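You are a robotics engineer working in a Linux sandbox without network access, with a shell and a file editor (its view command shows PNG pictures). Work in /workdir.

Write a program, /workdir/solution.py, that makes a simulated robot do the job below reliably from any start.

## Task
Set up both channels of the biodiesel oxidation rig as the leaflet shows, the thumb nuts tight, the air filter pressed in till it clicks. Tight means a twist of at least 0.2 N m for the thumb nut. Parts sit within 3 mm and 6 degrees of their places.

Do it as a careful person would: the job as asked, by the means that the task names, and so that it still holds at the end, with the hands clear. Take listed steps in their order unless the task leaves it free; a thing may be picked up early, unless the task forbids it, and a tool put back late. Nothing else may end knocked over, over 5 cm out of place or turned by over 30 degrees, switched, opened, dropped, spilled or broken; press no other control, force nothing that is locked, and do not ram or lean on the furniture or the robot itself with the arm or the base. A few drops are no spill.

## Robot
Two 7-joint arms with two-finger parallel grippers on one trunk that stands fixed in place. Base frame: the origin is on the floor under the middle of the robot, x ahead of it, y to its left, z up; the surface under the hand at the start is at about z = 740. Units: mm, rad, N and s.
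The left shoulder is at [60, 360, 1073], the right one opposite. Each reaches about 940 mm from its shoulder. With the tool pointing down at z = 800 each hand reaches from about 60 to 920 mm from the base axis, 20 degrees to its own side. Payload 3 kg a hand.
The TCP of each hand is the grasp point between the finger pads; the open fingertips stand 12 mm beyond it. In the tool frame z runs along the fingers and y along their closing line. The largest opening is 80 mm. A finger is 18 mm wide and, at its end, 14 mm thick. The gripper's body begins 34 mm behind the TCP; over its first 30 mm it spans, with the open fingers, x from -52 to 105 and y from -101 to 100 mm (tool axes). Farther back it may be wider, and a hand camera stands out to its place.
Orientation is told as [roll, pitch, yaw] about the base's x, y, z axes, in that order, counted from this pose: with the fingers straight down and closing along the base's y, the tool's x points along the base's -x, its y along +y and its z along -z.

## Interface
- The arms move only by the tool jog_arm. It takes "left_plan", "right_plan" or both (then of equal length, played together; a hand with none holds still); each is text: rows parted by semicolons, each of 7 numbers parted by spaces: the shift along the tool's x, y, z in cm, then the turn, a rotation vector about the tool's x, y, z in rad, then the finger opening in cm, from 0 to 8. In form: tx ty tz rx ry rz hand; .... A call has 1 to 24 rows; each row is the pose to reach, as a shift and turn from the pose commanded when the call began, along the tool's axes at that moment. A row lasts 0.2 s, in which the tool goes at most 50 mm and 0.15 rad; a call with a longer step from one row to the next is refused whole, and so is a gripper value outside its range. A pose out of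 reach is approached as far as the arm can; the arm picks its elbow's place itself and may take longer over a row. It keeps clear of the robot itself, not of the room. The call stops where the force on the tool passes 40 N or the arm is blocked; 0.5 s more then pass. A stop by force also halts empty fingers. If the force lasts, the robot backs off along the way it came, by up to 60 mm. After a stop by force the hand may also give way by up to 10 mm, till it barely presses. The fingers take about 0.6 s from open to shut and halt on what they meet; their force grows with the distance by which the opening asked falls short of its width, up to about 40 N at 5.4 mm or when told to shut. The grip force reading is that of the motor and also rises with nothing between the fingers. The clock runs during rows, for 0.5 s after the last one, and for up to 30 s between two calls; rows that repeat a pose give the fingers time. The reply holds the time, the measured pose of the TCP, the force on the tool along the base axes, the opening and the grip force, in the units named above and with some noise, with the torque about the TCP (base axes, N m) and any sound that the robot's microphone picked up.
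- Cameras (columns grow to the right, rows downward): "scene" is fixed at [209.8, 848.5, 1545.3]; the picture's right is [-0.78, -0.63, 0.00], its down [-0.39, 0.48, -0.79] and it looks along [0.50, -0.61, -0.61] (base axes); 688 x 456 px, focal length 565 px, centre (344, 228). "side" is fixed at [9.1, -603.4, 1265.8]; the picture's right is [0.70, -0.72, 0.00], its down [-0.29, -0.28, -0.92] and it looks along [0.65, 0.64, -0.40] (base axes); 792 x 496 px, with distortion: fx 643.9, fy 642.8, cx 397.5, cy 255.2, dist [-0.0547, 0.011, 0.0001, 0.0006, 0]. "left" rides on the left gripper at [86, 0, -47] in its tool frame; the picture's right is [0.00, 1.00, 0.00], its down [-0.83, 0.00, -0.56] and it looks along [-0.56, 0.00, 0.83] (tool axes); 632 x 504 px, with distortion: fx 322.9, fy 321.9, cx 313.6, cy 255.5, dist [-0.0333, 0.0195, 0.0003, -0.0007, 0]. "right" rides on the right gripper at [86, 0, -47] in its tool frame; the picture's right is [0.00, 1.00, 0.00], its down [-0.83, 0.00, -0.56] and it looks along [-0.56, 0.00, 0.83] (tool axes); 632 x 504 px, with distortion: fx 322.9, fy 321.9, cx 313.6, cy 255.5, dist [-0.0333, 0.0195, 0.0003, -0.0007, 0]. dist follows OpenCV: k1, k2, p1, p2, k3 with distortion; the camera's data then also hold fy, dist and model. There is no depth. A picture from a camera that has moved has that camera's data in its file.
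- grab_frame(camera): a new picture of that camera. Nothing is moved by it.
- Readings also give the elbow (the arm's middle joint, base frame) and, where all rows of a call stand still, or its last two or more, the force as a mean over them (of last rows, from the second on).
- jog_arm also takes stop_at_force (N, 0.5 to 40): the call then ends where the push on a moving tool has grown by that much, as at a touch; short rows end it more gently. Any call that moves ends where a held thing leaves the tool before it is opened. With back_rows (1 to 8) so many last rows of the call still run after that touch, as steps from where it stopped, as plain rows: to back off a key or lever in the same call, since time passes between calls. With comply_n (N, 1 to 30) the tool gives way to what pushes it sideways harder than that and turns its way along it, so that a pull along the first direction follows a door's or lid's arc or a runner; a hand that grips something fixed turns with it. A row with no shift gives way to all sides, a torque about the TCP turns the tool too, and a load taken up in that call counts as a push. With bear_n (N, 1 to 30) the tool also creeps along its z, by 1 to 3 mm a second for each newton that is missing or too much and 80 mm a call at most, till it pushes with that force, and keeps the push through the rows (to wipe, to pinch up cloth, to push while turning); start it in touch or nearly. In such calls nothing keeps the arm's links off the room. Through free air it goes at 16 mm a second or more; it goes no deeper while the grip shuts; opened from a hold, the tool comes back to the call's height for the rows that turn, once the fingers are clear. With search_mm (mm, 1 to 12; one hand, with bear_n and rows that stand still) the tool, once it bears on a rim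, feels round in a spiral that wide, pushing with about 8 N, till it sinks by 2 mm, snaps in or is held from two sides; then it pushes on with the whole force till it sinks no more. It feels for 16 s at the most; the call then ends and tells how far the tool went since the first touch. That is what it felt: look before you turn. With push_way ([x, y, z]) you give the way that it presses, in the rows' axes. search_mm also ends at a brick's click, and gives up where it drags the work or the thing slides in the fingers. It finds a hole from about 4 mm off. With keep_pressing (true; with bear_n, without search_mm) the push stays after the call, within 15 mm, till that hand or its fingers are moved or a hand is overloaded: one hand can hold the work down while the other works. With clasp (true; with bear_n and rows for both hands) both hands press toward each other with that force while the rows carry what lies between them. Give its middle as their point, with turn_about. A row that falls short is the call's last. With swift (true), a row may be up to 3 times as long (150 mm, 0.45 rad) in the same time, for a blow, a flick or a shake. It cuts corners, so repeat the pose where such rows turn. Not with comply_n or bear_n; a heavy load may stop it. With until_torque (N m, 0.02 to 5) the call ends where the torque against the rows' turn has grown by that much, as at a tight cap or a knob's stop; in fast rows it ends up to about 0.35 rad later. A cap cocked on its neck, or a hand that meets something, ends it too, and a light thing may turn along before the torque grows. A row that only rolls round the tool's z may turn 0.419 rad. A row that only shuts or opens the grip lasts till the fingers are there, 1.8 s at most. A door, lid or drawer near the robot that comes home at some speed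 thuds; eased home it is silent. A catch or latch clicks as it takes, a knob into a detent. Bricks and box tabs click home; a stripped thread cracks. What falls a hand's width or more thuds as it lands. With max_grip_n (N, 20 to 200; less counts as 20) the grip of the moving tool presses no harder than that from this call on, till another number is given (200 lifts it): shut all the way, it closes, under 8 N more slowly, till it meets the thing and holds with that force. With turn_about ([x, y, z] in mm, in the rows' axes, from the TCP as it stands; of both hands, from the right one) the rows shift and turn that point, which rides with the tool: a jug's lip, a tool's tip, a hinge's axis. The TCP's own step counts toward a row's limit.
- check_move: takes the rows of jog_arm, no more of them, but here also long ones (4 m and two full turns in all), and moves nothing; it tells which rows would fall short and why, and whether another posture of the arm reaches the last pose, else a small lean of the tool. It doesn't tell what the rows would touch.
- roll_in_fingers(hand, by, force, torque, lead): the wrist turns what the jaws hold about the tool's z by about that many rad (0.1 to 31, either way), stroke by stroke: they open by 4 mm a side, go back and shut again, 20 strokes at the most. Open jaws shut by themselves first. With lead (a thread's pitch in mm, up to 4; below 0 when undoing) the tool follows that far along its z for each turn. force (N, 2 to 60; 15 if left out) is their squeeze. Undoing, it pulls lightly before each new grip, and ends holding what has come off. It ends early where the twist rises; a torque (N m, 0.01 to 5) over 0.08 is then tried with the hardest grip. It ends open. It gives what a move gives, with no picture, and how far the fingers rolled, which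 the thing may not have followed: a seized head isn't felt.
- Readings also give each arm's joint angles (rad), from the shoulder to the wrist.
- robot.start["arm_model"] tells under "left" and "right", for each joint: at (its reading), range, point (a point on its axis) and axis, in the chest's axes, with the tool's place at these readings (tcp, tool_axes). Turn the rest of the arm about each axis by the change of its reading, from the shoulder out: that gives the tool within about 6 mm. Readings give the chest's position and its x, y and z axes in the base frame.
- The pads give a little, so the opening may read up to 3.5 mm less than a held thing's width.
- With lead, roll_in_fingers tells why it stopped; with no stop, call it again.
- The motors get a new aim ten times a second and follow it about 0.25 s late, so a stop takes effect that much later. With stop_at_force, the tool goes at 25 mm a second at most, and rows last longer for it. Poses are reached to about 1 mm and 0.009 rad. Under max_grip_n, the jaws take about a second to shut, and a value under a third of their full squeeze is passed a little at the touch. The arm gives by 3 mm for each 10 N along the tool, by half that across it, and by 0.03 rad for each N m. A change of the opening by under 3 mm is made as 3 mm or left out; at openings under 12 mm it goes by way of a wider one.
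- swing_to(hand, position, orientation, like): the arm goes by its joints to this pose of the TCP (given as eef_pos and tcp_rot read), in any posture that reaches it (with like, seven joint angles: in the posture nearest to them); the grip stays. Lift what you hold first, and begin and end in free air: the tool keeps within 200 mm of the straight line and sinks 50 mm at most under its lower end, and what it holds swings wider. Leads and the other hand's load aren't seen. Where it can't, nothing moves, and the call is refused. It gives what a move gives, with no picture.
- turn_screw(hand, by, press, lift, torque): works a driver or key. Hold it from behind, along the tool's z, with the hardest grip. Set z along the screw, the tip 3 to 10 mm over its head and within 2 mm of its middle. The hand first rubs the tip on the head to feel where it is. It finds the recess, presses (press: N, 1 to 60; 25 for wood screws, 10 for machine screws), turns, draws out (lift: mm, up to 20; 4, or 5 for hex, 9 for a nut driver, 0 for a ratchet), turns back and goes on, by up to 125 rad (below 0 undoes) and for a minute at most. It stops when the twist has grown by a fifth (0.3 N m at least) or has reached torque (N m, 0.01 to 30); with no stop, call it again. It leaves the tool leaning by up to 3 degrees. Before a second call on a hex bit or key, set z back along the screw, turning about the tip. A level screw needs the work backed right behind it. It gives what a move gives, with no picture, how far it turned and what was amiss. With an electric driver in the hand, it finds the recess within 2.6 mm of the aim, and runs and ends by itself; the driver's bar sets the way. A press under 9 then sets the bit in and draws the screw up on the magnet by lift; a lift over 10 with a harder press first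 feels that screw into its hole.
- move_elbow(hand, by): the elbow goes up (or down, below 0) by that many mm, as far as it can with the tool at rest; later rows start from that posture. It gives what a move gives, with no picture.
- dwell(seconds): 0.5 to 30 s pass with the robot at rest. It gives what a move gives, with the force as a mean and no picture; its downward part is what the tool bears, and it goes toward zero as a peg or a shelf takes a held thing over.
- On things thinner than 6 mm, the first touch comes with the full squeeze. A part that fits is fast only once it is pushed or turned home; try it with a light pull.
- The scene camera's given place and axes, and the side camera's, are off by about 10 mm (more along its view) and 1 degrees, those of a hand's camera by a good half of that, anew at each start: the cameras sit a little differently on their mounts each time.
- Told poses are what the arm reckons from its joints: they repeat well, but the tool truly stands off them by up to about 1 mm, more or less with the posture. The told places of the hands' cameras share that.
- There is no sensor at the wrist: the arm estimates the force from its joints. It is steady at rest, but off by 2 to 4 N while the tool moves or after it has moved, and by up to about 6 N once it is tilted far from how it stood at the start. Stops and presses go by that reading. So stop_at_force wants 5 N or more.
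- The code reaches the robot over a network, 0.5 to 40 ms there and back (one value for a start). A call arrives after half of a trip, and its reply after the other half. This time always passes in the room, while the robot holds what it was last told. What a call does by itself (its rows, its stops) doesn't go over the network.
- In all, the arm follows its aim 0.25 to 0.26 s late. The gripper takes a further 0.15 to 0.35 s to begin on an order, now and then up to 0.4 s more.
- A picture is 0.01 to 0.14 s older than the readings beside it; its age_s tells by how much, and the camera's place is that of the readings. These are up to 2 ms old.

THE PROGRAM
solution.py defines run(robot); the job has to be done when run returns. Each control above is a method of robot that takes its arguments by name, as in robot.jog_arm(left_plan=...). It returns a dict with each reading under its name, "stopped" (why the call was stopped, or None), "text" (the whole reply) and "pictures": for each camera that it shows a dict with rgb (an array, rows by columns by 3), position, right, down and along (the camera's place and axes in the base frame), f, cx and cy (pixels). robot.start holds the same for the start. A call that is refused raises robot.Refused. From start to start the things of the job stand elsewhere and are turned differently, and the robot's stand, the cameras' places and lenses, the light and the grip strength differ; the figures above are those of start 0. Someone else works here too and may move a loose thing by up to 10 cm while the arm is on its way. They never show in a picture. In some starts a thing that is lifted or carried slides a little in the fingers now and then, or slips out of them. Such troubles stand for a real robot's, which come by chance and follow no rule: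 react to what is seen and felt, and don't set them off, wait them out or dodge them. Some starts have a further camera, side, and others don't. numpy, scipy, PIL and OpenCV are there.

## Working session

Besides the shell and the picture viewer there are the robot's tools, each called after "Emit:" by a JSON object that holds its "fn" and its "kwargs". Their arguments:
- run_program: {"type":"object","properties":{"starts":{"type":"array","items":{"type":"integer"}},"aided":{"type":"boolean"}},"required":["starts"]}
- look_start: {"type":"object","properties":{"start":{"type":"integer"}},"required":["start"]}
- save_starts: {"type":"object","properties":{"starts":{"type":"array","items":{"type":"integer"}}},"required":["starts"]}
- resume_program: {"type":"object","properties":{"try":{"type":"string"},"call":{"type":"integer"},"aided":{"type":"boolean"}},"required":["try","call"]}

Start 0 reads:
time_s: 0.0
left_eef_pos: [601.5, 224.9, 1118.8]
left_tcp_rot: [0.0, 0.0, -0.002]
left_force: [0.0, 0.0, 0.0]
left_wrist_torque: [0.0, 0.0, 0.0]
left_finger_gap: 79.9
left_grasp_force: 0.0
left_joint angles: [0.134, 0.0, 0.11, 1.944, 0.0, 1.197, 0.244]
left_elbow: [139.9, 340.1, 1389.1]
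right_eef_pos: [527.8, -179.0, 1127.2]
right_tcp_rot: [0.0, 0.0, 0.0]
right_force: [0.0, 0.0, 0.0]
right_wrist_torque: [0.0, 0.0, 0.0]
right_finger_gap: 79.9
right_grasp_force: 0.1
right_joint angles: [0.271, -0.176, 0.093, 2.122, 0.017, 1.194, 0.354]
right_elbow: [81.9, -346.0, 1399.1]
chest position: [-0.0, 0.2, 1073.0]
chest axes: [[1.0, 0.0, 0.0], [0.0, 1.0, 0.0], [0.0, 0.0, 1.0]]
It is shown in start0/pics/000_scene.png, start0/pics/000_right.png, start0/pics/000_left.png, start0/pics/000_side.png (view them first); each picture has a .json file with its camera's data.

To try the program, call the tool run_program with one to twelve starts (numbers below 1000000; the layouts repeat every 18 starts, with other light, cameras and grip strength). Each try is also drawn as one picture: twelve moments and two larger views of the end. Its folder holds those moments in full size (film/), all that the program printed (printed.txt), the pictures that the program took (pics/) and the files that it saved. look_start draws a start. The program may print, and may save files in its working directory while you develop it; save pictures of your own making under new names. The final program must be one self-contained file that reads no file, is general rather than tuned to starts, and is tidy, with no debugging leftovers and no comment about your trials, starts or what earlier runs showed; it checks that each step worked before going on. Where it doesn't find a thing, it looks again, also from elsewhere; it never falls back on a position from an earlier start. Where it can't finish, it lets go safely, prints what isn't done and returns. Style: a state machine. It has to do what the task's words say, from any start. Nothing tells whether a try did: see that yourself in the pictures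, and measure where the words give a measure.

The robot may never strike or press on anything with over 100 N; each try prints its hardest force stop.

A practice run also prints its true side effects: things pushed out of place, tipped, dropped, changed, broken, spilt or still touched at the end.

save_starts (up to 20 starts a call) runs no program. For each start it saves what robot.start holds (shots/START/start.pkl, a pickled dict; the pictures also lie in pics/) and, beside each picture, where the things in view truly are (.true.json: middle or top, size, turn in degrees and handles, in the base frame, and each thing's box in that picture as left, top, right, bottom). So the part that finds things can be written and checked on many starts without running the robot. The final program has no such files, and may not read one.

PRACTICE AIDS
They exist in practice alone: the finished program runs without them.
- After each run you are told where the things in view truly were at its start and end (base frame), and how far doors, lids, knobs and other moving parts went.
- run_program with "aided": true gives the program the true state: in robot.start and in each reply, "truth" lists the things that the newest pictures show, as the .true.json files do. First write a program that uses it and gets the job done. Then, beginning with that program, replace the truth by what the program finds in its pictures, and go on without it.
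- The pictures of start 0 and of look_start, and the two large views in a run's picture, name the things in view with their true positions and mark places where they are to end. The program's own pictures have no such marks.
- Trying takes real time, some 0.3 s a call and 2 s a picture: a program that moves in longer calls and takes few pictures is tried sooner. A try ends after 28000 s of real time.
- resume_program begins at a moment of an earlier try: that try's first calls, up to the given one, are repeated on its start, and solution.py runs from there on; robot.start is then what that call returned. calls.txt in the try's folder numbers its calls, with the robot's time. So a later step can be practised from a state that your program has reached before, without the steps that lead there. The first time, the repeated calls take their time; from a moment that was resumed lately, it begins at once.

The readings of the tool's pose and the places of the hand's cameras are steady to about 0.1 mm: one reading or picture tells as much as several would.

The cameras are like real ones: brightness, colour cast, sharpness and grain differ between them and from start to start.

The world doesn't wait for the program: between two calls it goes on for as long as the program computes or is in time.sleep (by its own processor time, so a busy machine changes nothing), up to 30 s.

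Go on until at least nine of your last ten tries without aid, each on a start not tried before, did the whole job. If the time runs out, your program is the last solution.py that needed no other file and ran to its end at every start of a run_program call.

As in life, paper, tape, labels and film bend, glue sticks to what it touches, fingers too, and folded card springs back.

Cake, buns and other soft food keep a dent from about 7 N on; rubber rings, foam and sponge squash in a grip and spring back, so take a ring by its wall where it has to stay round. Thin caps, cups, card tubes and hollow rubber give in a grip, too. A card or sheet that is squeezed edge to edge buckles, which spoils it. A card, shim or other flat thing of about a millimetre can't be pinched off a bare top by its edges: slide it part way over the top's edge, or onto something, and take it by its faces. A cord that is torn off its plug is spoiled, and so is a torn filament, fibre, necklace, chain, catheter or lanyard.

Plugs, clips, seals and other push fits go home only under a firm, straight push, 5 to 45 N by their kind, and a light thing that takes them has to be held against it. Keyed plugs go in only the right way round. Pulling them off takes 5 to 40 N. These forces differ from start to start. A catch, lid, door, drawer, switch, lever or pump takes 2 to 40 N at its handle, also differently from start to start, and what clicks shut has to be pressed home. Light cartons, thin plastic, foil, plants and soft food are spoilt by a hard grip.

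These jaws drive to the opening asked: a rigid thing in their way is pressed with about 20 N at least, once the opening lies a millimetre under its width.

```bash
cd /workdir; ls -laR . | head -50; for f in start0/pics/*.json; do echo $f; cat $f; echo; done; nproc; free -g; python3 -V
```

```text
.:
total 16
drwxr-xr-x  4 agent agent 4096 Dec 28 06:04 .
drwxr-xr-x 22 root  root  4096 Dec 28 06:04 ..
drwxr-xr-x  2 agent agent 4096 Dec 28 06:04 pics
drwxr-xr-x  3 agent agent 4096 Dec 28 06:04 start0

./pics:
total 8
drwxr-xr-x 2 agent agent 4096 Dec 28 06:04 .
drwxr-xr-x 4 agent agent 4096 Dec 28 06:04 ..

./start0:
total 12
drwxr-xr-x 3 agent agent 4096 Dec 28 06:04 .
drwxr-xr-x 4 agent agent 4096 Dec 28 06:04 ..
drwxr-xr-x 2 agent agent 4096 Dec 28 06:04 pics

./start0/pics:
total 1908
drwxr-xr-x 2 agent agent   4096 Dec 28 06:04 .
drwxr-xr-x 3 agent agent   4096 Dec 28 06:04 ..
-rw-r--r-- 1 agent agent    272 Jan  1  1970 000_left.json
-rw-r--r-- 1 agent agent 469285 Jan  1  1970 000_left.png
-rw-r--r-- 1 agent agent    274 Jan  1  1970 000_right.json
-rw-r--r-- 1 agent agent 393926 Jan  1  1970 000_right.png
-rw-r--r-- 1 agent agent    196 Jan  1  1970 000_scene.json
-rw-r--r-- 1 agent agent 476937 Jan  1  1970 000_scene.png
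-rw-r--r-- 1 agent agent    272 Jan  1  1970 000_side.json
-rw-r--r-- 1 agent agent 581160 Jan  1  1970 000_side.png
start0/pics/000_left.json
{"position": [515.9, 223.6, 1166.1], "right": [0.0011, 1.0, 0.0002], "down": [0.8264, -0.001, 0.5631], "along": [0.5631, -0.0003, -0.8264], "f": 322.9, "cx": 313.6, "cy": 255.5, "fy": 321.9, "dist": [-0.0333, 0.0195, 0.0003, -0.0007, 0], "model": "radial", "age_s": 0.018}
start0/pics/000_right.json
{"position": [442.6, -179.3, 1174.6], "right": [-0.0003, 1.0, 0.0007], "down": [0.8268, -0.0002, 0.5624], "along": [0.5624, 0.0006, -0.8268], "f": 322.9, "cx": 313.6, "cy": 255.5, "fy": 321.9, "dist": [-0.0333, 0.0195, 0.0003, -0.0007, 0], "model": "radial", "age_s": 0.045}
start0/pics/000_scene.json
{"position": [209.8, 848.5, 1545.3], "right": [-0.7774, -0.629, 0.0], "down": [-0.3859, 0.4769, -0.7898], "along": [0.4968, -0.6139, -0.6134], "f": 564.7, "cx": 344.0, "cy": 228.0, "age_s": 0.049}
start0/pics/000_side.json
{"position": [9.1, -603.4, 1265.8], "right": [0.6987, -0.7154, 0.0], "down": [-0.2882, -0.2815, -0.9153], "along": [0.6548, 0.6395, -0.4029], "f": 643.9, "cx": 397.5, "cy": 255.2, "fy": 642.8, "dist": [-0.0547, 0.011, 0.0001, 0.0006, 0], "model": "radial", "age_s": 0.072}
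2
               total        used        free      shared  buff/cache   available
Mem:               3           0           3           0           0           3
Swap:              0           0           0
Python 3.13.15
```

View /workdir/start0/pics/000_scene.png

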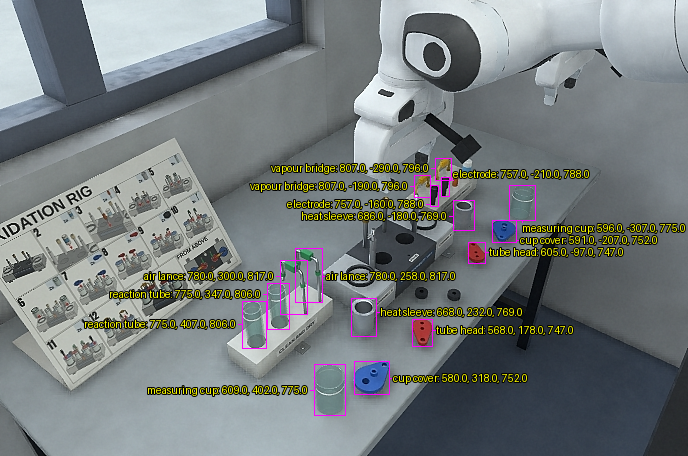

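View /workdir/start0/pics/000_right.png

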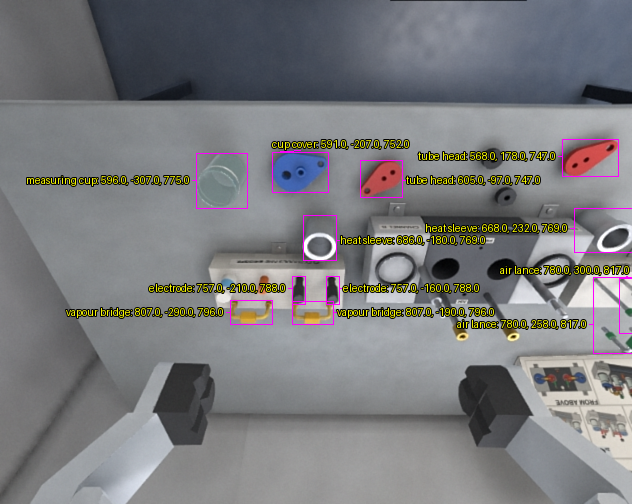

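View /workdir/start0/pics/000_left.png

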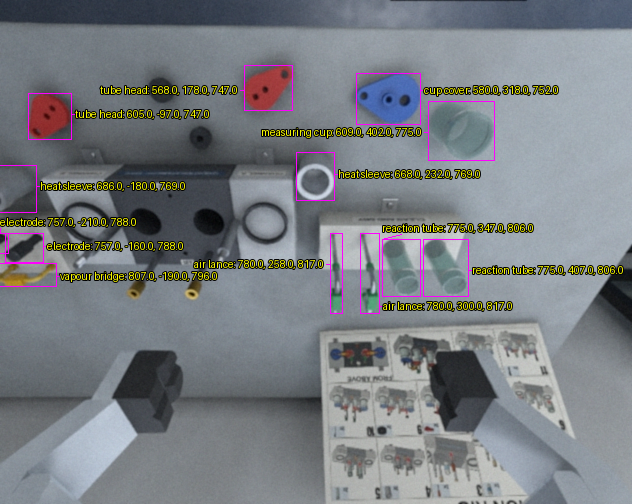

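View /workdir/start0/pics/000_side.png

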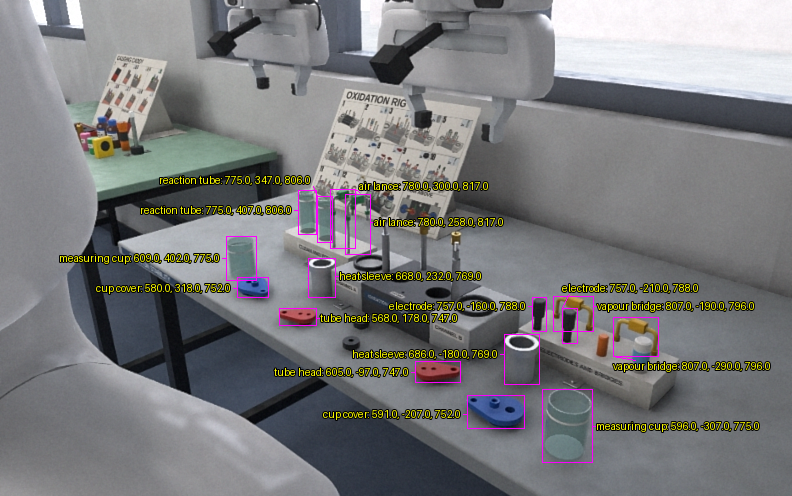

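Emit:
{"fn": "save_starts", "kwargs": {"starts": [0,1,2,3,4,5,6,7,8,9,10,11,12,13,14,15,16,17]}}

```text
shots/0: start.pkl, pics/000_scene.true.json, pics/000_right.true.json, pics/000_left.true.json, pics/000_side.true.json
shots/1: start.pkl, pics/000_scene.true.json, pics/000_right.true.json, pics/000_left.true.json, pics/000_side.true.json
shots/2: start.pkl, pics/000_scene.true.json, pics/000_right.true.json, pics/000_left.true.json, pics/000_side.true.json
shots/3: start.pkl, pics/000_scene.true.json, pics/000_right.true.json, pics/000_left.true.json, pics/000_side.true.json
shots/4: start.pkl, pics/000_scene.true.json, pics/000_right.true.json, pics/000_left.true.json, pics/000_side.true.json
shots/5: start.pkl, pics/000_scene.true.json, pics/000_right.true.json, pics/000_left.true.json, pics/000_side.true.json
shots/6: start.pkl, pics/000_scene.true.json, pics/000_right.true.json, pics/000_left.true.json, pics/000_side.true.json
shots/7: start.pkl, pics/000_scene.true.json, pics/000_right.true.json, pics/000_left.true.json, pics/000_side.true.json
shots/8: start.pkl, pics/000_scene.true.json, pics/000_right.true.json, pics/000_left.true.json, pics/000_side.true.json
shots/9: start.pkl, pics/000_scene.true.json, pics/000_right.true.json, pics/000_left.true.json, pics/000_side.true.json
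shots/10: start.pkl, pics/000_scene.true.json, pics/000_right.true.json, pics/000_left.true.json, pics/000_side.true.json
shots/11: start.pkl, pics/000_scene.true.json, pics/000_right.true.json, pics/000_left.true.json, pics/000_side.true.json
shots/12: start.pkl, pics/000_scene.true.json, pics/000_right.true.json, pics/000_left.true.json, pics/000_side.true.json
shots/13: start.pkl, pics/000_scene.true.json, pics/000_right.true.json, pics/000_left.true.json, pics/000_side.true.json
shots/14: start.pkl, pics/000_scene.true.json, pics/000_right.true.json, pics/000_left.true.json, pics/000_side.true.json
shots/15: start.pkl, pics/000_scene.true.json, pics/000_right.true.json, pics/000_left.true.json, pics/000_side.true.json
shots/16: start.pkl, pics/000_scene.true.json, pics/000_right.true.json, pics/000_left.true.json, pics/000_side.true.json
shots/17: start.pkl, pics/000_scene.true.json, pics/000_right.true.json, pics/000_left.true.json, pics/000_side.true.json
```

```bash
cd /workdir; ls -R shots/0; cat shots/0/pics/000_scene.true.json; echo; python3 -c "
import pickle
d=pickle.load(open('shots/0/start.pkl','rb'))
for k,v in d.items():
    if k=='pictures':
        for c,p in v.items(): print(c,{a:(b if a!='rgb' else b.shape) for a,b in p.items()})
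    else: print(k,repr(v))
"; pip list 2>/dev/null
```

```text
shots/0:
pics
start.pkl

shots/0/pics:
000_left.json
000_left.png
000_left.true.json
000_right.json
000_right.png
000_right.true.json
000_scene.json
000_scene.png
000_scene.true.json
000_side.json
000_side.png
000_side.true.json
{"time_s": 0.0, "things": [{"name": "heat sleeve", "centre": [668.0, 232.0, 769.0], "size": [46.0, 46.0, 58.0], "yaw": -104.0, "tilt": 0, "foot_top_z": [740.0, 798.0], "box": [351, 298, 376, 336]}, {"name": "reaction tube", "centre": [775.0, 407.0, 806.0], "size": [32.0, 32.0, 120.0], "yaw": -90.0, "tilt": 0, "foot_top_z": [746.0, 866.0], "box": [242, 301, 266, 348]}, {"name": "measuring cup", "centre": [609.0, 402.0, 775.0], "size": [50.0, 50.0, 70.0], "yaw": -86.0, "tilt": 0, "foot_top_z": [740.0, 810.0], "box": [314, 364, 345, 415]}, {"name": "cup cover", "centre": [580.0, 318.0, 752.0], "size": [76.0, 54.0, 23.0], "yaw": -95.0, "tilt": 0, "foot_top_z": [740.0, 763.0], "box": [354, 361, 389, 394]}, {"name": "tube head", "centre": [568.0, 178.0, 747.0], "size": [63.0, 38.0, 15.0], "yaw": 124.0, "tilt": 0, "foot_top_z": [740.0, 755.0], "box": [412, 319, 432, 346]}, {"name": "air lance", "centre": [780.0, 300.0, 817.0], "size": [60.0, 12.0, 147.0], "yaw": 0.0, "tilt": 2, "foot_top_z": [742.0, 891.0], "box": [280, 260, 307, 314]}, {"name": "electrode", "centre": [757.0, -160.0, 788.0], "size": [18.0, 18.0, 84.0], "yaw": -90.0, "tilt": 0, "foot_top_z": [746.0, 830.0], "box": [430, 185, 438, 206]}, {"name": "vapour bridge", "centre": [807.0, -190.0, 796.0], "size": [66.0, 12.0, 56.0], "yaw": -90.0, "tilt": 0, "foot_top_z": [768.0, 824.0], "box": [414, 175, 430, 197]}, {"name": "heat sleeve", "centre": [686.0, -180.0, 769.0], "size": [46.0, 46.0, 58.0], "yaw": -109.0, "tilt": 0, "foot_top_z":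 [740.0, 798.0], "box": [453, 200, 474, 230]}, {"name": "reaction tube", "centre": [775.0, 347.0, 806.0], "size": [32.0, 32.0, 120.0], "yaw": -90.0, "tilt": 0, "foot_top_z": [746.0, 866.0], "box": [267, 283, 289, 329]}, {"name": "measuring cup", "centre": [596.0, -307.0, 775.0], "size": [50.0, 50.0, 70.0], "yaw": -93.0, "tilt": 0, "foot_top_z": [740.0, 810.0], "box": [509, 185, 535, 220]}, {"name": "cup cover", "centre": [591.0, -207.0, 752.0], "size": [76.0, 54.0, 23.0], "yaw": 109.0, "tilt": 0, "foot_top_z": [740.0, 763.0], "box": [492, 220, 516, 242]}, {"name": "tube head", "centre": [605.0, -97.0, 747.0], "size": [63.0, 38.0, 15.0], "yaw": -49.0, "tilt": 0, "foot_top_z": [740.0, 755.0], "box": [468, 242, 485, 263]}, {"name": "air lance", "centre": [780.0, 258.0, 817.0], "size": [60.0, 12.0, 147.0], "yaw": 0.0, "tilt": 2, "foot_top_z": [742.0, 891.0], "box": [295, 248, 322, 302]}, {"name": "electrode", "centre": [757.0, -210.0, 788.0], "size": [18.0, 18.0, 84.0], "yaw": -90.0, "tilt": 0, "foot_top_z": [746.0, 830.0], "box": [441, 177, 449, 196]}, {"name": "vapour bridge", "centre": [807.0, -290.0, 796.0], "size": [66.0, 12.0, 56.0], "yaw": -90.0, "tilt": 0, "foot_top_z": [768.0, 824.0], "box": [435, 158, 451, 180]}]}
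stopped None
text 'time_s: 0.0\nleft_eef_pos: [601.5, 224.9, 1118.8]\nleft_tcp_rot: [0.0, 0.0, -0.002]\nleft_force: [0.0, 0.0, 0.0]\nleft_wrist_torque: [0.0, 0.0, 0.0]\nleft_finger_gap: 79.9\nleft_grasp_force: 0.0\nleft_joint angles: [0.134, 0.0, 0.11, 1.944, 0.0, 1.197, 0.244]\nleft_elbow: [139.9, 340.1, 1389.1]\nright_eef_pos: [527.8, -179.0, 1127.2]\nright_tcp_rot: [0.0, 0.0, 0.0]\nright_force: [0.0, 0.0, 0.0]\nright_wrist_torque: [0.0, 0.0, 0.0]\nright_finger_gap: 79.9\nright_grasp_force: 0.1\nright_joint angles: [0.271, -0.176, 0.093, 2.122, 0.017, 1.194, 0.354]\nright_elbow: [81.9, -346.0, 1399.1]\nchest position: [-0.0, 0.2, 1073.0]\nchest axes: [[1.0, 0.0, 0.0], [0.0, 1.0, 0.0], [0.0, 0.0, 1.0]]'
time_s 0.0
left_eef_pos [601.5, 224.9, 1118.8]
left_tcp_rot [0.0, 0.0, -0.002]
left_force [0.0, 0.0, 0.0]
left_wrist_torque [0.0, 0.0, 0.0]
left_finger_gap 79.9
left_grasp_force 0.0
left_joint angles [0.134, 0.0, 0.11, 1.944, 0.0, 1.197, 0.244]
left_elbow [139.9, 340.1, 1389.1]
right_eef_pos [527.8, -179.0, 1127.2]
right_tcp_rot [0.0, 0.0, 0.0]
right_force [0.0, 0.0, 0.0]
right_wrist_torque [0.0, 0.0, 0.0]
right_finger_gap 79.9
right_grasp_force 0.1
right_joint angles [0.271, -0.176, 0.093, 2.122, 0.017, 1.194, 0.354]
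right_elbow [81.9, -346.0, 1399.1]
chest position [-0.0, 0.2, 1073.0]
chest axes [[1.0, 0.0, 0.0], [0.0, 1.0, 0.0], [0.0, 0.0, 1.0]]
scene {'position': array([ 209.8,  848.5, 1545.3]), 'right': array([-0.7774, -0.629 ,  0.    ]), 'down': array([-0.3859,  0.4769, -0.7898]), 'along': array([ 0.4968, -0.6139, -0.6134]), 'f': 564.7, 'cx': 344.0, 'cy': 228.0, 'age_s': 0.049, 'rgb': (456, 688, 3)}
right {'position': array([ 442.6, -179.3, 1174.6]), 'right': array([-3.e-04,  1.e+00,  7.e-04]), 'down': array([ 8.268e-01, -2.000e-04,  5.624e-01]), 'along': array([ 5.624e-01,  6.000e-04, -8.268e-01]), 'f': 322.9, 'cx': 313.6, 'cy': 255.5, 'fy': 321.9, 'dist': array([-0.0333,  0.0195,  0.0003, -0.0007,  0.    ]), 'model': 'radial', 'age_s': 0.045, 'rgb': (504, 632, 3)}
left {'position': array([ 515.9,  223.6, 1166.1]), 'right': array([1.1e-03, 1.0e+00, 2.0e-04]), 'down': array([ 0.8264, -0.001 ,  0.5631]), 'along': array([ 5.631e-01, -3.000e-04, -8.264e-01]), 'f': 322.9, 'cx': 313.6, 'cy': 255.5, 'fy': 321.9, 'dist': array([-0.0333,  0.0195,  0.0003, -0.0007,  0.    ]), 'model': 'radial', 'age_s': 0.018, 'rgb': (504, 632, 3)}
side {'position': array([   9.1, -603.4, 1265.8]), 'right': array([ 0.6987, -0.7154,  0.    ]), 'down': array([-0.2882, -0.2815, -0.9153]), 'along': array([ 0.6548,  0.6395, -0.4029]), 'f': 643.9, 'cx': 397.5, 'cy': 255.2, 'fy': 642.8, 'dist': array([-0.0547,  0.011 ,  0.0001,  0.0006,  0.    ]), 'model': 'radial', 'age_s': 0.072, 'rgb': (496, 792, 3)}
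arm_model {'left': {'at': [0.13474, -0.0007, 0.10978, 1.94517, 0.0, 1.19642, 0.24347], 'range': [[-2.86234, 2.86234], [-1.72788, 1.72788], [-2.86234, 2.86234], [0.10472, 3.03687], [-2.86234, 2.86234], [-0.57596, 3.12414], [-3.64774, 2.07694]], 'point': [[60.0, 360.0, 0.0], [60.0, 360.0, 0.0], [59.8, 360.0, 316.0], [139.8, 340.1, 316.1], [515.9, 246.3, 252.7], [515.9, 246.3, 252.7], [601.4, 225.0, 145.8]], 'axis': [[0.0, 0.0, -1.0], [0.1343, 0.9909, 0.0], [0.0007, -0.0001, -1.0], [0.242, 0.9703, 0.0001], [-0.9033, 0.2253, 0.365], [0.242, 0.9703, 0.0], [-0.0007, 0.0002, 1.0]], 'slides': [False, False, False, False, False, False, False], 'tcp': [601.5, 224.9, 45.8], 'tool_axes': [[-1.0, 0.0009, -0.0007], [0.0009, 1.0, -0.0002], [0.0007, -0.0002, -1.0]]}, 'right': {'at': [0.27018, -0.1768, 0.09285, 2.12302, 0.0178, 1.1945, 0.35483], 'range': [[-2.86234, 2.86234], [-1.72788, 1.72788], [-2.86234, 2.86234], [0.10472, 3.03687], [-2.86234, 2.86234], [-0.57596, 3.12414], [-3.64774, 2.07694]], 'point': [[60.0, -360.0, 0.0], [60.0, -360.0, 0.0], [6.5, -374.8, 311.1], [82.3, -345.9, 325.5], [445.1, -209.8, 261.2], [445.1, -209.8, 261.2], [527.7, -179.2, 154.2]], 'axis': [[0.0, 0.0, 1.0], [-0.2668, 0.9637, 0.0], [-0.1694, -0.0469, 0.9844], [-0.3536, 0.9353, -0.0163], [0.8721, 0.3233, -0.3673], [-0.3475, 0.9377, 0.0002], [0.0, 0.0003, -1.0]], 'slides': [False, False, False, False, False, False, False], 'tcp': [527.7, -179.2, 54.2], 'tool_axes': [[-1.0, -0.0001, 0.0], [-0.0001, 1.0, 0.0003], [0.0, 0.0003, -1.0]]}}
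```

```bash
cd /workdir; cat > lib_dev.py <<'E'
import pickle, json, numpy as np, cv2
def st(i): return pickle.load(open(f'shots/{i}/start.pkl','rb'))
E
python3 -c "
from lib_dev import *
for i in range(18):
    d=st(i)
    T={}
    for c in d['pictures']:
        for t in json.load(open(f'shots/{i}/pics/000_{c}.true.json'))['things']:
            T[(t['name'],tuple(t['centre']))]=t
    print(i,list(d['pictures']),d['left_eef_pos'],d['right_eef_pos'],d['chest position'], d['chest axes'][0])
    for k in sorted(T): print('    ',k,T[k]['yaw'],T[k]['size'],T[k]['foot_top_z'])
" > layouts.txt; head -120 layouts.txt; grep -v '^ ' layouts.txt
```

```text
0 ['scene', 'right', 'left', 'side'] [601.5, 224.9, 1118.8] [527.8, -179.0, 1127.2] [-0.0, 0.2, 1073.0] [1.0, 0.0, 0.0]
     ('air lance', (780.0, 258.0, 817.0)) 0.0 [60.0, 12.0, 147.0] [742.0, 891.0]
     ('air lance', (780.0, 300.0, 817.0)) 0.0 [60.0, 12.0, 147.0] [742.0, 891.0]
     ('cup cover', (580.0, 318.0, 752.0)) -95.0 [76.0, 54.0, 23.0] [740.0, 763.0]
     ('cup cover', (591.0, -207.0, 752.0)) 109.0 [76.0, 54.0, 23.0] [740.0, 763.0]
     ('electrode', (757.0, -210.0, 788.0)) -90.0 [18.0, 18.0, 84.0] [746.0, 830.0]
     ('electrode', (757.0, -160.0, 788.0)) -90.0 [18.0, 18.0, 84.0] [746.0, 830.0]
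     ('heat sleeve', (668.0, 232.0, 769.0)) -104.0 [46.0, 46.0, 58.0] [740.0, 798.0]
     ('heat sleeve', (686.0, -180.0, 769.0)) -109.0 [46.0, 46.0, 58.0] [740.0, 798.0]
     ('measuring cup', (596.0, -307.0, 775.0)) -93.0 [50.0, 50.0, 70.0] [740.0, 810.0]
     ('measuring cup', (609.0, 402.0, 775.0)) -86.0 [50.0, 50.0, 70.0] [740.0, 810.0]
     ('reaction tube', (775.0, 347.0, 806.0)) -90.0 [32.0, 32.0, 120.0] [746.0, 866.0]
     ('reaction tube', (775.0, 407.0, 806.0)) -90.0 [32.0, 32.0, 120.0] [746.0, 866.0]
     ('tube head', (568.0, 178.0, 747.0)) 124.0 [63.0, 38.0, 15.0] [740.0, 755.0]
     ('tube head', (605.0, -97.0, 747.0)) -49.0 [63.0, 38.0, 15.0] [740.0, 755.0]
     ('vapour bridge', (807.0, -290.0, 796.0)) -90.0 [66.0, 12.0, 56.0] [768.0, 824.0]
     ('vapour bridge', (807.0, -190.0, 796.0)) -90.0 [66.0, 12.0, 56.0] [768.0, 824.0]
1 ['scene', 'right', 'left', 'side'] [469.3, 250.6, 1064.4] [489.0, -191.6, 1081.5] [0.1, -0.1, 1073.2] [1.0, -0.0002, 0.0]
     ('air lance', (780.0, 258.0, 817.0)) 0.0 [60.0, 12.0, 147.0] [742.0, 891.0]
     ('air lance', (780.0, 300.0, 817.0)) 0.0 [60.0, 12.0, 147.0] [742.0, 891.0]
     ('cup cover', (590.0, -179.0, 752.0)) 67.0 [76.0, 54.0, 23.0] [740.0, 763.0]
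     ('cup cover', (592.0, 290.0, 752.0)) -106.0 [76.0, 54.0, 23.0] [740.0, 763.0]
     ('electrode', (757.0, -210.0, 788.0)) -90.0 [18.0, 18.0, 84.0] [746.0, 830.0]
     ('electrode', (757.0, -160.0, 788.0)) -90.0 [18.0, 18.0, 84.0] [746.0, 830.0]
     ('heat sleeve', (682.0, -164.0, 769.0)) -86.0 [46.0, 46.0, 58.0] [740.0, 798.0]
     ('heat sleeve', (688.0, 245.0, 769.0)) -97.0 [46.0, 46.0, 58.0] [740.0, 798.0]
     ('measuring cup', (635.0, -313.0, 775.0)) -94.0 [50.0, 50.0, 70.0] [740.0, 810.0]
     ('measuring cup', (652.0, 408.0, 775.0)) -83.0 [50.0, 50.0, 70.0] [740.0, 810.0]
     ('reaction tube', (775.0, 347.0, 806.0)) -90.0 [32.0, 32.0, 120.0] [746.0, 866.0]
     ('reaction tube', (775.0, 407.0, 806.0)) -90.0 [32.0, 32.0, 120.0] [746.0, 866.0]
     ('tube head', (563.0, 179.0, 747.0)) 111.0 [63.0, 38.0, 15.0] [740.0, 755.0]
     ('tube head', (586.0, -79.0, 747.0)) -89.0 [63.0, 38.0, 15.0] [740.0, 755.0]
     ('vapour bridge', (807.0, -290.0, 796.0)) -90.0 [66.0, 12.0, 56.0] [768.0, 824.0]
     ('vapour bridge', (807.0, -190.0, 796.0)) -90.0 [66.0, 12.0, 56.0] [768.0, 824.0]
2 ['scene', 'right', 'left', 'side'] [628.2, 265.3, 1115.0] [527.7, -184.6, 1117.4] [-0.0, -0.1, 1072.8] [1.0, 0.0, 0.0]
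     ('air lance', (780.0, 258.0, 817.0)) 0.0 [60.0, 12.0, 147.0] [742.0, 891.0]
     ('air lance', (780.0, 300.0, 817.0)) 0.0 [60.0, 12.0, 147.0] [742.0, 891.0]
     ('cup cover', (592.0, -223.0, 752.0)) 95.0 [76.0, 54.0, 23.0] [740.0, 763.0]
     ('cup cover', (612.0, 293.0, 752.0)) -89.0 [76.0, 54.0, 23.0] [740.0, 763.0]
     ('electrode', (757.0, -210.0, 788.0)) -90.0 [18.0, 18.0, 84.0] [746.0, 830.0]
     ('electrode', (757.0, -160.0, 788.0)) -90.0 [18.0, 18.0, 84.0] [746.0, 830.0]
     ('heat sleeve', (696.0, -159.0, 769.0)) -92.0 [46.0, 46.0, 58.0] [740.0, 798.0]
     ('heat sleeve', (703.0, 276.0, 769.0)) -101.0 [46.0, 46.0, 58.0] [740.0, 798.0]
     ('measuring cup', (646.0, 418.0, 775.0)) -111.0 [50.0, 50.0, 70.0] [740.0, 810.0]
     ('measuring cup', (673.0, -237.0, 775.0)) -93.0 [50.0, 50.0, 70.0] [740.0, 810.0]
     ('reaction tube', (775.0, 347.0, 806.0)) -90.0 [32.0, 32.0, 120.0] [746.0, 866.0]
     ('reaction tube', (775.0, 407.0, 806.0)) -90.0 [32.0, 32.0, 120.0] [746.0, 866.0]
     ('tube head', (557.0, 164.0, 747.0)) 91.0 [63.0, 38.0, 15.0] [740.0, 755.0]
     ('tube head', (579.0, -71.0, 747.0)) -60.0 [63.0, 38.0, 15.0] [740.0, 755.0]
     ('vapour bridge', (807.0, -290.0, 796.0)) -90.0 [66.0, 12.0, 56.0] [768.0, 824.0]
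     ('vapour bridge', (807.0, -190.0, 796.0)) -90.0 [66.0, 12.0, 56.0] [768.0, 824.0]
3 ['scene', 'right', 'left', 'side'] [576.3, 297.6, 1146.0] [497.9, -271.9, 1130.4] [0.0, 0.1, 1072.9] [1.0, 0.0, 0.0]
     ('air lance', (780.0, 258.0, 817.0)) 0.0 [60.0, 12.0, 147.0] [742.0, 891.0]
     ('air lance', (780.0, 300.0, 817.0)) 0.0 [60.0, 12.0, 147.0] [742.0, 891.0]
     ('cup cover', (585.0, 276.0, 752.0)) -104.0 [76.0, 54.0, 23.0] [740.0, 763.0]
     ('cup cover', (598.0, -186.0, 752.0)) 85.0 [76.0, 54.0, 23.0] [740.0, 763.0]
     ('electrode', (757.0, -210.0, 788.0)) -90.0 [18.0, 18.0, 84.0] [746.0, 830.0]
     ('electrode', (757.0, -160.0, 788.0)) -90.0 [18.0, 18.0, 84.0] [746.0, 830.0]
     ('heat sleeve', (679.0, -149.0, 769.0)) -83.0 [46.0, 46.0, 58.0] [740.0, 798.0]
     ('heat sleeve', (680.0, 238.0, 769.0)) -102.0 [46.0, 46.0, 58.0] [740.0, 798.0]
     ('measuring cup', (643.0, 427.0, 775.0)) -82.0 [50.0, 50.0, 70.0] [740.0, 810.0]
     ('measuring cup', (649.0, -310.0, 775.0)) -93.0 [50.0, 50.0, 70.0] [740.0, 810.0]
     ('reaction tube', (775.0, 347.0, 806.0)) -90.0 [32.0, 32.0, 120.0] [746.0, 866.0]
     ('reaction tube', (775.0, 407.0, 806.0)) -90.0 [32.0, 32.0, 120.0] [746.0, 866.0]
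     ('tube head', (558.0, 165.0, 747.0)) 98.0 [63.0, 38.0, 15.0] [740.0, 755.0]
     ('tube head', (606.0, -71.0, 747.0)) -83.0 [63.0, 38.0, 15.0] [740.0, 755.0]
     ('vapour bridge', (807.0, -290.0, 796.0)) -90.0 [66.0, 12.0, 56.0] [768.0, 824.0]
     ('vapour bridge', (807.0, -190.0, 796.0)) -90.0 [66.0, 12.0, 56.0] [768.0, 824.0]
4 ['scene', 'right', 'left', 'side'] [522.2, 248.2, 1130.8] [454.8, -241.2, 1060.5] [-0.0, -0.1, 1073.1] [1.0, -0.0002, 0.0]
     ('air lance', (780.0, 258.0, 817.0)) 0.0 [60.0, 12.0, 147.0] [742.0, 891.0]
     ('air lance', (780.0, 300.0, 817.0)) 0.0 [60.0, 12.0, 147.0] [742.0, 891.0]
     ('cup cover', (590.0, -180.0, 752.0)) 102.0 [76.0, 54.0, 23.0] [740.0, 763.0]
     ('cup cover', (607.0, 284.0, 752.0)) -98.0 [76.0, 54.0, 23.0] [740.0, 763.0]
     ('electrode', (757.0, -210.0, 788.0)) -90.0 [18.0, 18.0, 84.0] [746.0, 830.0]
     ('electrode', (757.0, -160.0, 788.0)) -90.0 [18.0, 18.0, 84.0] [746.0, 830.0]
     ('heat sleeve', (691.0, 228.0, 769.0)) -117.0 [46.0, 46.0, 58.0] [740.0, 798.0]
     ('heat sleeve', (694.0, -170.0, 769.0)) -64.0 [46.0, 46.0, 58.0] [740.0, 798.0]
     ('measuring cup', (629.0, 396.0, 775.0)) -110.0 [50.0, 50.0, 70.0] [740.0, 810.0]
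     ('measuring cup', (634.0, -326.0, 775.0)) -76.0 [50.0, 50.0, 70.0] [740.0, 810.0]
     ('reaction tube', (775.0, 347.0, 806.0)) -90.0 [32.0, 32.0, 120.0] [746.0, 866.0]
     ('reaction tube', (775.0, 407.0, 806.0)) -90.0 [32.0, 32.0, 120.0] [746.0, 866.0]
     ('tube head', (564.0, 177.0, 747.0)) 90.0 [63.0, 38.0, 15.0] [740.0, 755.0]
     ('tube head', (573.0, -52.0, 747.0)) -58.0 [63.0, 38.0, 15.0] [740.0, 755.0]
     ('vapour bridge', (807.0, -290.0, 796.0)) -90.0 [66.0, 12.0, 56.0] [768.0, 824.0]
     ('vapour bridge', (807.0, -190.0, 796.0)) -90.0 [66.0, 12.0, 56.0] [768.0, 824.0]
5 ['scene', 'right', 'left', 'side'] [501.8, 262.4, 1155.2] [583.0, -284.5, 1077.8] [-0.1, 0.1, 1073.2] [1.0, 0.0, 0.0]
     ('air lance', (780.0, 258.0, 817.0)) 0.0 [60.0, 12.0, 147.0] [742.0, 891.0]
     ('air lance', (780.0, 300.0, 817.0)) 0.0 [60.0, 12.0, 147.0] [742.0, 891.0]
     ('cup cover', (584.0, 336.0, 752.0)) -93.0 [76.0, 54.0, 23.0] [740.0, 763.0]
     ('cup cover', (618.0, -184.0, 752.0)) 97.0 [76.0, 54.0, 23.0] [740.0, 763.0]
     ('electrode', (757.0, -210.0, 788.0)) -90.0 [18.0, 18.0, 84.0] [746.0, 830.0]
     ('electrode', (757.0, -160.0, 788.0)) -90.0 [18.0, 18.0, 84.0] [746.0, 830.0]
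     ('heat sleeve', (696.0, 230.0, 769.0)) -96.0 [46.0, 46.0, 58.0] [740.0, 798.0]
     ('heat sleeve', (702.0, -168.0, 769.0)) -95.0 [46.0, 46.0, 58.0] [740.0, 798.0]
     ('measuring cup', (655.0, -291.0, 775.0)) -79.0 [50.0, 50.0, 70.0] [740.0, 810.0]
     ('measuring cup', (664.0, 321.0, 775.0)) -70.0 [50.0, 50.0, 70.0] [740.0, 810.0]
     ('reaction tube', (775.0, 347.0, 806.0)) -90.0 [32.0, 32.0, 120.0] [746.0, 866.0]
     ('reaction tube', (775.0, 407.0, 806.0)) -90.0 [32.0, 32.0, 120.0] [746.0, 866.0]
     ('tube head', (563.0, -56.0, 747.0)) -109.0 [63.0, 38.0, 15.0] [740.0, 755.0]
     ('tube head', (570.0, 199.0, 747.0)) 110.0 [63.0, 38.0, 15.0] [740.0, 755.0]
     ('vapour bridge', (807.0, -290.0, 796.0)) -90.0 [66.0, 12.0, 56.0] [768.0, 824.0]
     ('vapour bridge', (807.0, -190.0, 796.0)) -90.0 [66.0, 12.0, 56.0] [768.0, 824.0]
6 ['scene', 'right', 'left', 'side'] [485.3, 227.7, 1143.7] [589.5, -180.4, 1118.2] [0.0, 0.0, 1072.9] [1.0, -0.0002, 0.0]
     ('air lance', (780.0, 258.0, 817.0)) 0.0 [60.0, 12.0, 147.0] [742.0, 891.0]
     ('air lance', (780.0, 300.0, 817.0)) 0.0 [60.0, 12.0, 147.0] [742.0, 891.0]
     ('cup cover', (586.0, -248.0, 752.0)) 88.0 [76.0, 54.0, 23.0] [740.0, 763.0]
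     ('cup cover', (613.0, 332.0, 752.0)) -94.0 [76.0, 54.0, 23.0] [740.0, 763.0]
     ('electrode', (757.0, -210.0, 788.0)) -90.0 [18.0, 18.0, 84.0] [746.0, 830.0]
     ('electrode', (757.0, -160.0, 788.0)) -90.0 [18.0, 18.0, 84.0] [746.0, 830.0]
     ('heat sleeve', (659.0, -181.0, 769.0)) -84.0 [46.0, 46.0, 58.0] [740.0, 798.0]
     ('heat sleeve', (693.0, 241.0, 769.0)) -76.0 [46.0, 46.0, 58.0] [740.0, 798.0]
     ('measuring cup', (616.0, 426.0, 775.0)) -99.0 [50.0, 50.0, 70.0] [740.0, 810.0]
     ('measuring cup', (683.0, -292.0, 775.0)) -123.0 [50.0, 50.0, 70.0] [740.0, 810.0]
     ('reaction tube', (775.0, 347.0, 806.0)) -90.0 [32.0, 32.0, 120.0] [746.0, 866.0]
     ('reaction tube', (775.0, 407.0, 806.0)) -90.0 [32.0, 32.0, 120.0] [746.0, 866.0]
     ('tube head', (559.0, -56.0, 747.0)) -77.0 [63.0, 38.0, 15.0] [740.0, 755.0]
     ('tube head', (618.0, 229.0, 747.0)) 76.0 [63.0, 38.0, 15.0] [740.0, 755.0]
     ('vapour bridge', (807.0, -290.0, 796.0)) -90.0 [66.0, 12.0, 56.0] [768.0, 824.0]
     ('vapour bridge', (807.0, -190.0, 796.0)) -90.0 [66.0, 12.0, 56.0] [768.0, 824.0]
7 ['scene', 'right', 'left', 'side'] [528.5, 245.8, 1150.8] [573.9, -242.5, 1055.1] [-0.1, 0.3, 1073.0] [1.0, -0.0002, 0.0]
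0 ['scene', 'right', 'left', 'side'] [601.5, 224.9, 1118.8] [527.8, -179.0, 1127.2] [-0.0, 0.2, 1073.0] [1.0, 0.0, 0.0]
1 ['scene', 'right', 'left', 'side'] [469.3, 250.6, 1064.4] [489.0, -191.6, 1081.5] [0.1, -0.1, 1073.2] [1.0, -0.0002, 0.0]
2 ['scene', 'right', 'left', 'side'] [628.2, 265.3, 1115.0] [527.7, -184.6, 1117.4] [-0.0, -0.1, 1072.8] [1.0, 0.0, 0.0]
3 ['scene', 'right', 'left', 'side'] [576.3, 297.6, 1146.0] [497.9, -271.9, 1130.4] [0.0, 0.1, 1072.9] [1.0, 0.0, 0.0]
4 ['scene', 'right', 'left', 'side'] [522.2, 248.2, 1130.8] [454.8, -241.2, 1060.5] [-0.0, -0.1, 1073.1] [1.0, -0.0002, 0.0]
5 ['scene', 'right', 'left', 'side'] [501.8, 262.4, 1155.2] [583.0, -284.5, 1077.8] [-0.1, 0.1, 1073.2] [1.0, 0.0, 0.0]
6 ['scene', 'right', 'left', 'side'] [485.3, 227.7, 1143.7] [589.5, -180.4, 1118.2] [0.0, 0.0, 1072.9] [1.0, -0.0002, 0.0]
7 ['scene', 'right', 'left', 'side'] [528.5, 245.8, 1150.8] [573.9, -242.5, 1055.1] [-0.1, 0.3, 1073.0] [1.0, -0.0002, 0.0]
8 ['scene', 'right', 'left', 'side'] [573.3, 284.0, 1050.2] [540.4, -276.8, 1054.6] [-0.1, 0.1, 1072.9] [1.0, -0.0002, 0.0]
9 ['scene', 'right', 'left', 'side'] [543.9, 191.7, 1096.7] [497.5, -173.7, 1064.2] [-0.0, 0.1, 1073.0] [1.0, -0.0002, 0.0]
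10 ['scene', 'right', 'left', 'side'] [615.4, 325.0, 1069.3] [491.7, -208.0, 1077.6] [-0.1, -0.1, 1073.1] [1.0, -0.0002, 0.0]
11 ['scene', 'right', 'left', 'side'] [475.4, 232.0, 1142.7] [540.5, -248.2, 1133.9] [0.0, -0.3, 1073.0] [1.0, -0.0002, 0.0]
12 ['scene', 'right', 'left', 'side'] [591.6, 288.5, 1116.7] [523.2, -203.0, 1087.9] [0.2, 0.2, 1073.0] [1.0, -0.0002, 0.0]
13 ['scene', 'right', 'left', 'side'] [640.6, 271.2, 1098.1] [506.0, -166.6, 1083.2] [-0.0, -0.0, 1073.1] [1.0, -0.0002, 0.0]
14 ['scene', 'right', 'left', 'side'] [615.4, 192.8, 1049.9] [612.8, -269.1, 1124.7] [0.1, 0.1, 1072.9] [1.0, -0.0002, 0.0]
15 ['scene', 'right', 'left', 'side'] [525.0, 258.2, 1076.5] [562.7, -197.9, 1142.3] [0.1, -0.2, 1072.8] [1.0, -0.0002, 0.0]
16 ['scene', 'right', 'left', 'side'] [598.3, 306.6, 1080.4] [567.2, -304.6, 1117.7] [0.0, 0.1, 1073.0] [1.0, 0.0, 0.0]
17 ['scene', 'right', 'left', 'side'] [596.9, 238.6, 1118.1] [533.2, -262.8, 1135.7] [-0.1, -0.2, 1072.9] [1.0, 0.0, 0.0]
```

```bash
cd /workdir; mkdir -p v; python3 -c "
from lib_dev import *
ims=[]
for i in range(18):
    d=st(i); im=d['pictures']['scene']['rgb']; ims.append(cv2.resize(im,(600,400)))
for k in range(2):
    M=np.vstack([np.hstack(ims[k*9+r*3:k*9+r*3+3]) for r in range(3)])
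    cv2.imwrite(f'v/sc{k}.png',M[:,:,::-1])
"
```

```text
(no output)
```

View /workdir/v/sc0.png

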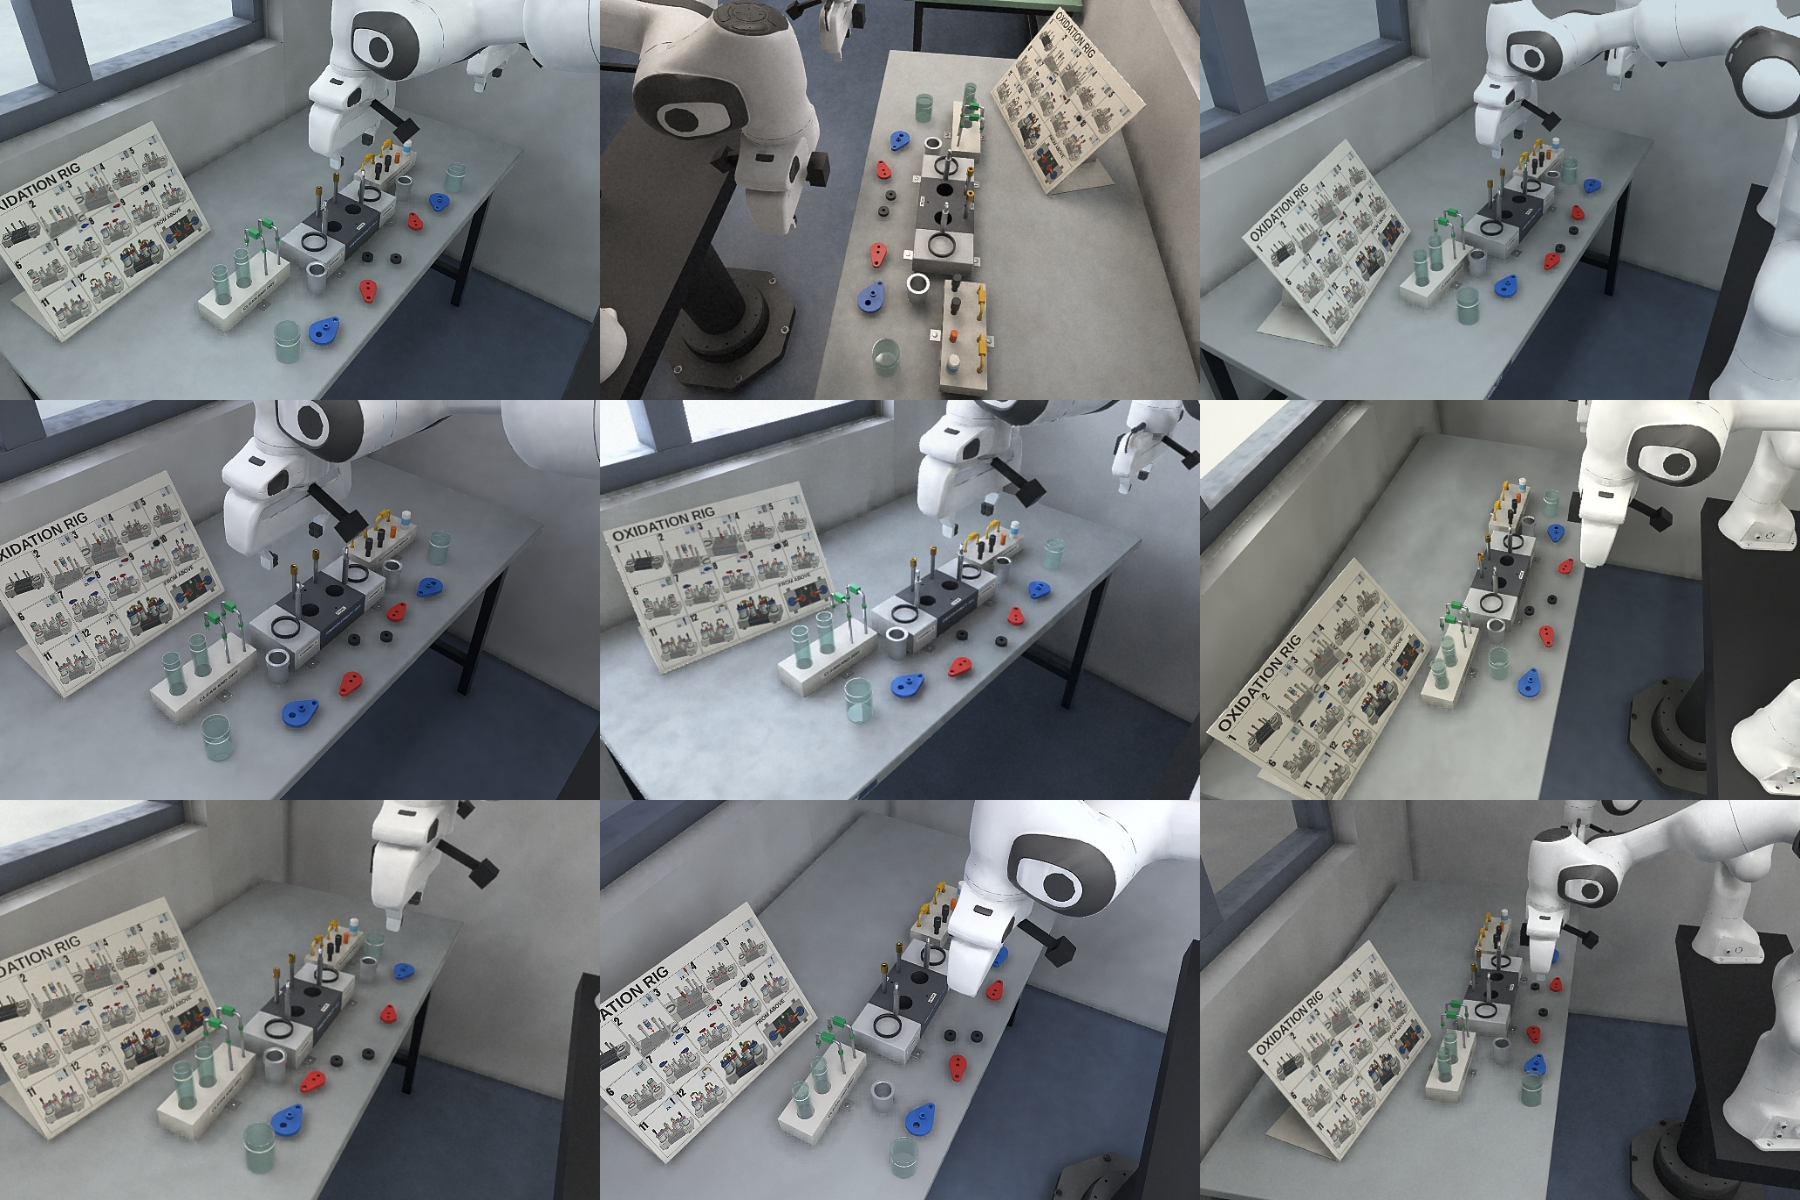

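```bash
cd /workdir; python3 -c "
from lib_dev import *
import collections
A=collections.defaultdict(list)
for i in range(18):
    d=st(i)
    T={}
    for c in d['pictures']:
        for t in json.load(open(f'shots/{i}/pics/000_{c}.true.json'))['things']:
            T[(t['name'],tuple(t['centre']))]=t
    for k,t in T.items():
        A[(k[0],k[1][1]>40)].append(list(k[1])+[t['yaw']])
for k,v in sorted(A.items()):
    v=np.array(v); print(k,len(v),v.min(0),v.max(0))
"
```

```text
('air lance', True) 36 [780. 258. 817.   0.] [780. 300. 817.   0.]
('cup cover', False) 18 [ 566. -250.  752.   67.] [ 618. -178.  752.  127.]
('cup cover', True) 18 [ 565.  276.  752. -122.] [647. 362. 752. -84.]
('electrode', False) 36 [ 757. -210.  788.  -90.] [ 757. -160.  788.  -90.]
('heat sleeve', False) 18 [ 659. -209.  769. -116.] [ 706. -133.  769.  -64.]
('heat sleeve', True) 18 [ 662.  228.  769. -117.] [704. 306. 769. -55.]
('measuring cup', False) 18 [ 563. -331.  775. -123.] [ 685. -237.  775.  -63.]
('measuring cup', True) 18 [ 570.  321.  775. -111.] [694. 439. 775. -60.]
('reaction tube', True) 36 [775. 347. 806. -90.] [775. 407. 806. -90.]
('tube head', False) 18 [ 554. -122.  747. -109.] [639. -49. 747. -49.]
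('tube head', True) 18 [556. 149. 747.  76.] [618. 248. 747. 124.]
('vapour bridge', False) 36 [ 807. -290.  796.  -90.] [ 807. -190.  796.  -90.]
```

```bash
cd /workdir; cat > base.py <<'E'
import numpy as np, cv2, pickle
from scipy.spatial.transform import Rotation as Rot
R0=np.diag([-1.,1.,-1.])
def rot(roll=0,pitch=0,yaw=0):
    return Rot.from_euler('xyz',[roll,pitch,yaw]).as_matrix()@R0
class Dev:
    def __init__(s,robot):
        s.r=robot; s.last=robot.start; s.n=0; s.grip={'left':8,'right':8}
    def pose(s,h):
        return np.array(s.last[h+'_eef_pos']), rot(*s.last[h+'_tcp_rot'])
    def rows(s,h,p,R,g,step=45):
        p0,Ra=s.pose(h)
        R=Ra if R is None else R
        d=Ra.T@(np.array(p,float)-p0); rv=Rot.from_matrix(Ra.T@R).as_rotvec()
        n=int(max(1,np.ceil(np.linalg.norm(d)/step),np.ceil(np.linalg.norm(rv)/0.14)))
        return [list(d*k/n/10)+list(rv*k/n)+[g] for k in range(1,n+1)]
    def move(s,h,p,R=None,g=None,step=45,hold=0,**kw):
        if g is not None: s.grip[h]=g
        for _ in range(4):
            rows=s.rows(h,p,R,s.grip[h],step)
            rows+= [rows[-1]]*hold
            s.last=s.r.jog_arm(**{h+'_plan':';'.join(' '.join('%.4f'%x for x in r) for r in rows[:24])},**kw)
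            if len(rows)<=24 or s.last['stopped']: break
        s.say(h)
        return s.last
    def say(s,h):
        L=s.last
        print('t',L['time_s'],h,L[h+'_eef_pos'],L[h+'_tcp_rot'],'F',L[h+'_force'],'T',L[h+'_wrist_torque'],'gap',L[h+'_finger_gap'],L[h+'_grasp_force'],'stop',L['stopped'],list(L.get('pictures',{})), [k for k in L if 'sound' in k and L[k]])
    def pic(s,c,name):
        o=s.r.grab_frame(camera=c); p=dict(o['pictures'][c]); p['read']={k:v for k,v in o.items() if k!='pictures'}
        pickle.dump(p,open(name+'.pkl','wb'))
        return p
E
cat > t1.py <<'E'
def run(robot):
    D=Dev(robot)
    print(robot.check_move(left_plan='-30 20 15 0 0.6 0 8'))
    k=0
    for pos,pitch in [((800,440,1050),-0.3),((880,440,1000),-0.35),((880,330,1000),-0.35),((880,550,1000),-0.35),((900,550,930),-0.35),((900,440,930),-0.35),((900,330,930),-0.35)]:
        o=D.move('left',pos,rot(0,pitch,0),hold=1)
        if k==0: print(o['text'], o.keys())
        D.pic('left','leaf%d'%k); k+=1
E
cat base.py t1.py > solution.py
```

```text
(no output)
```

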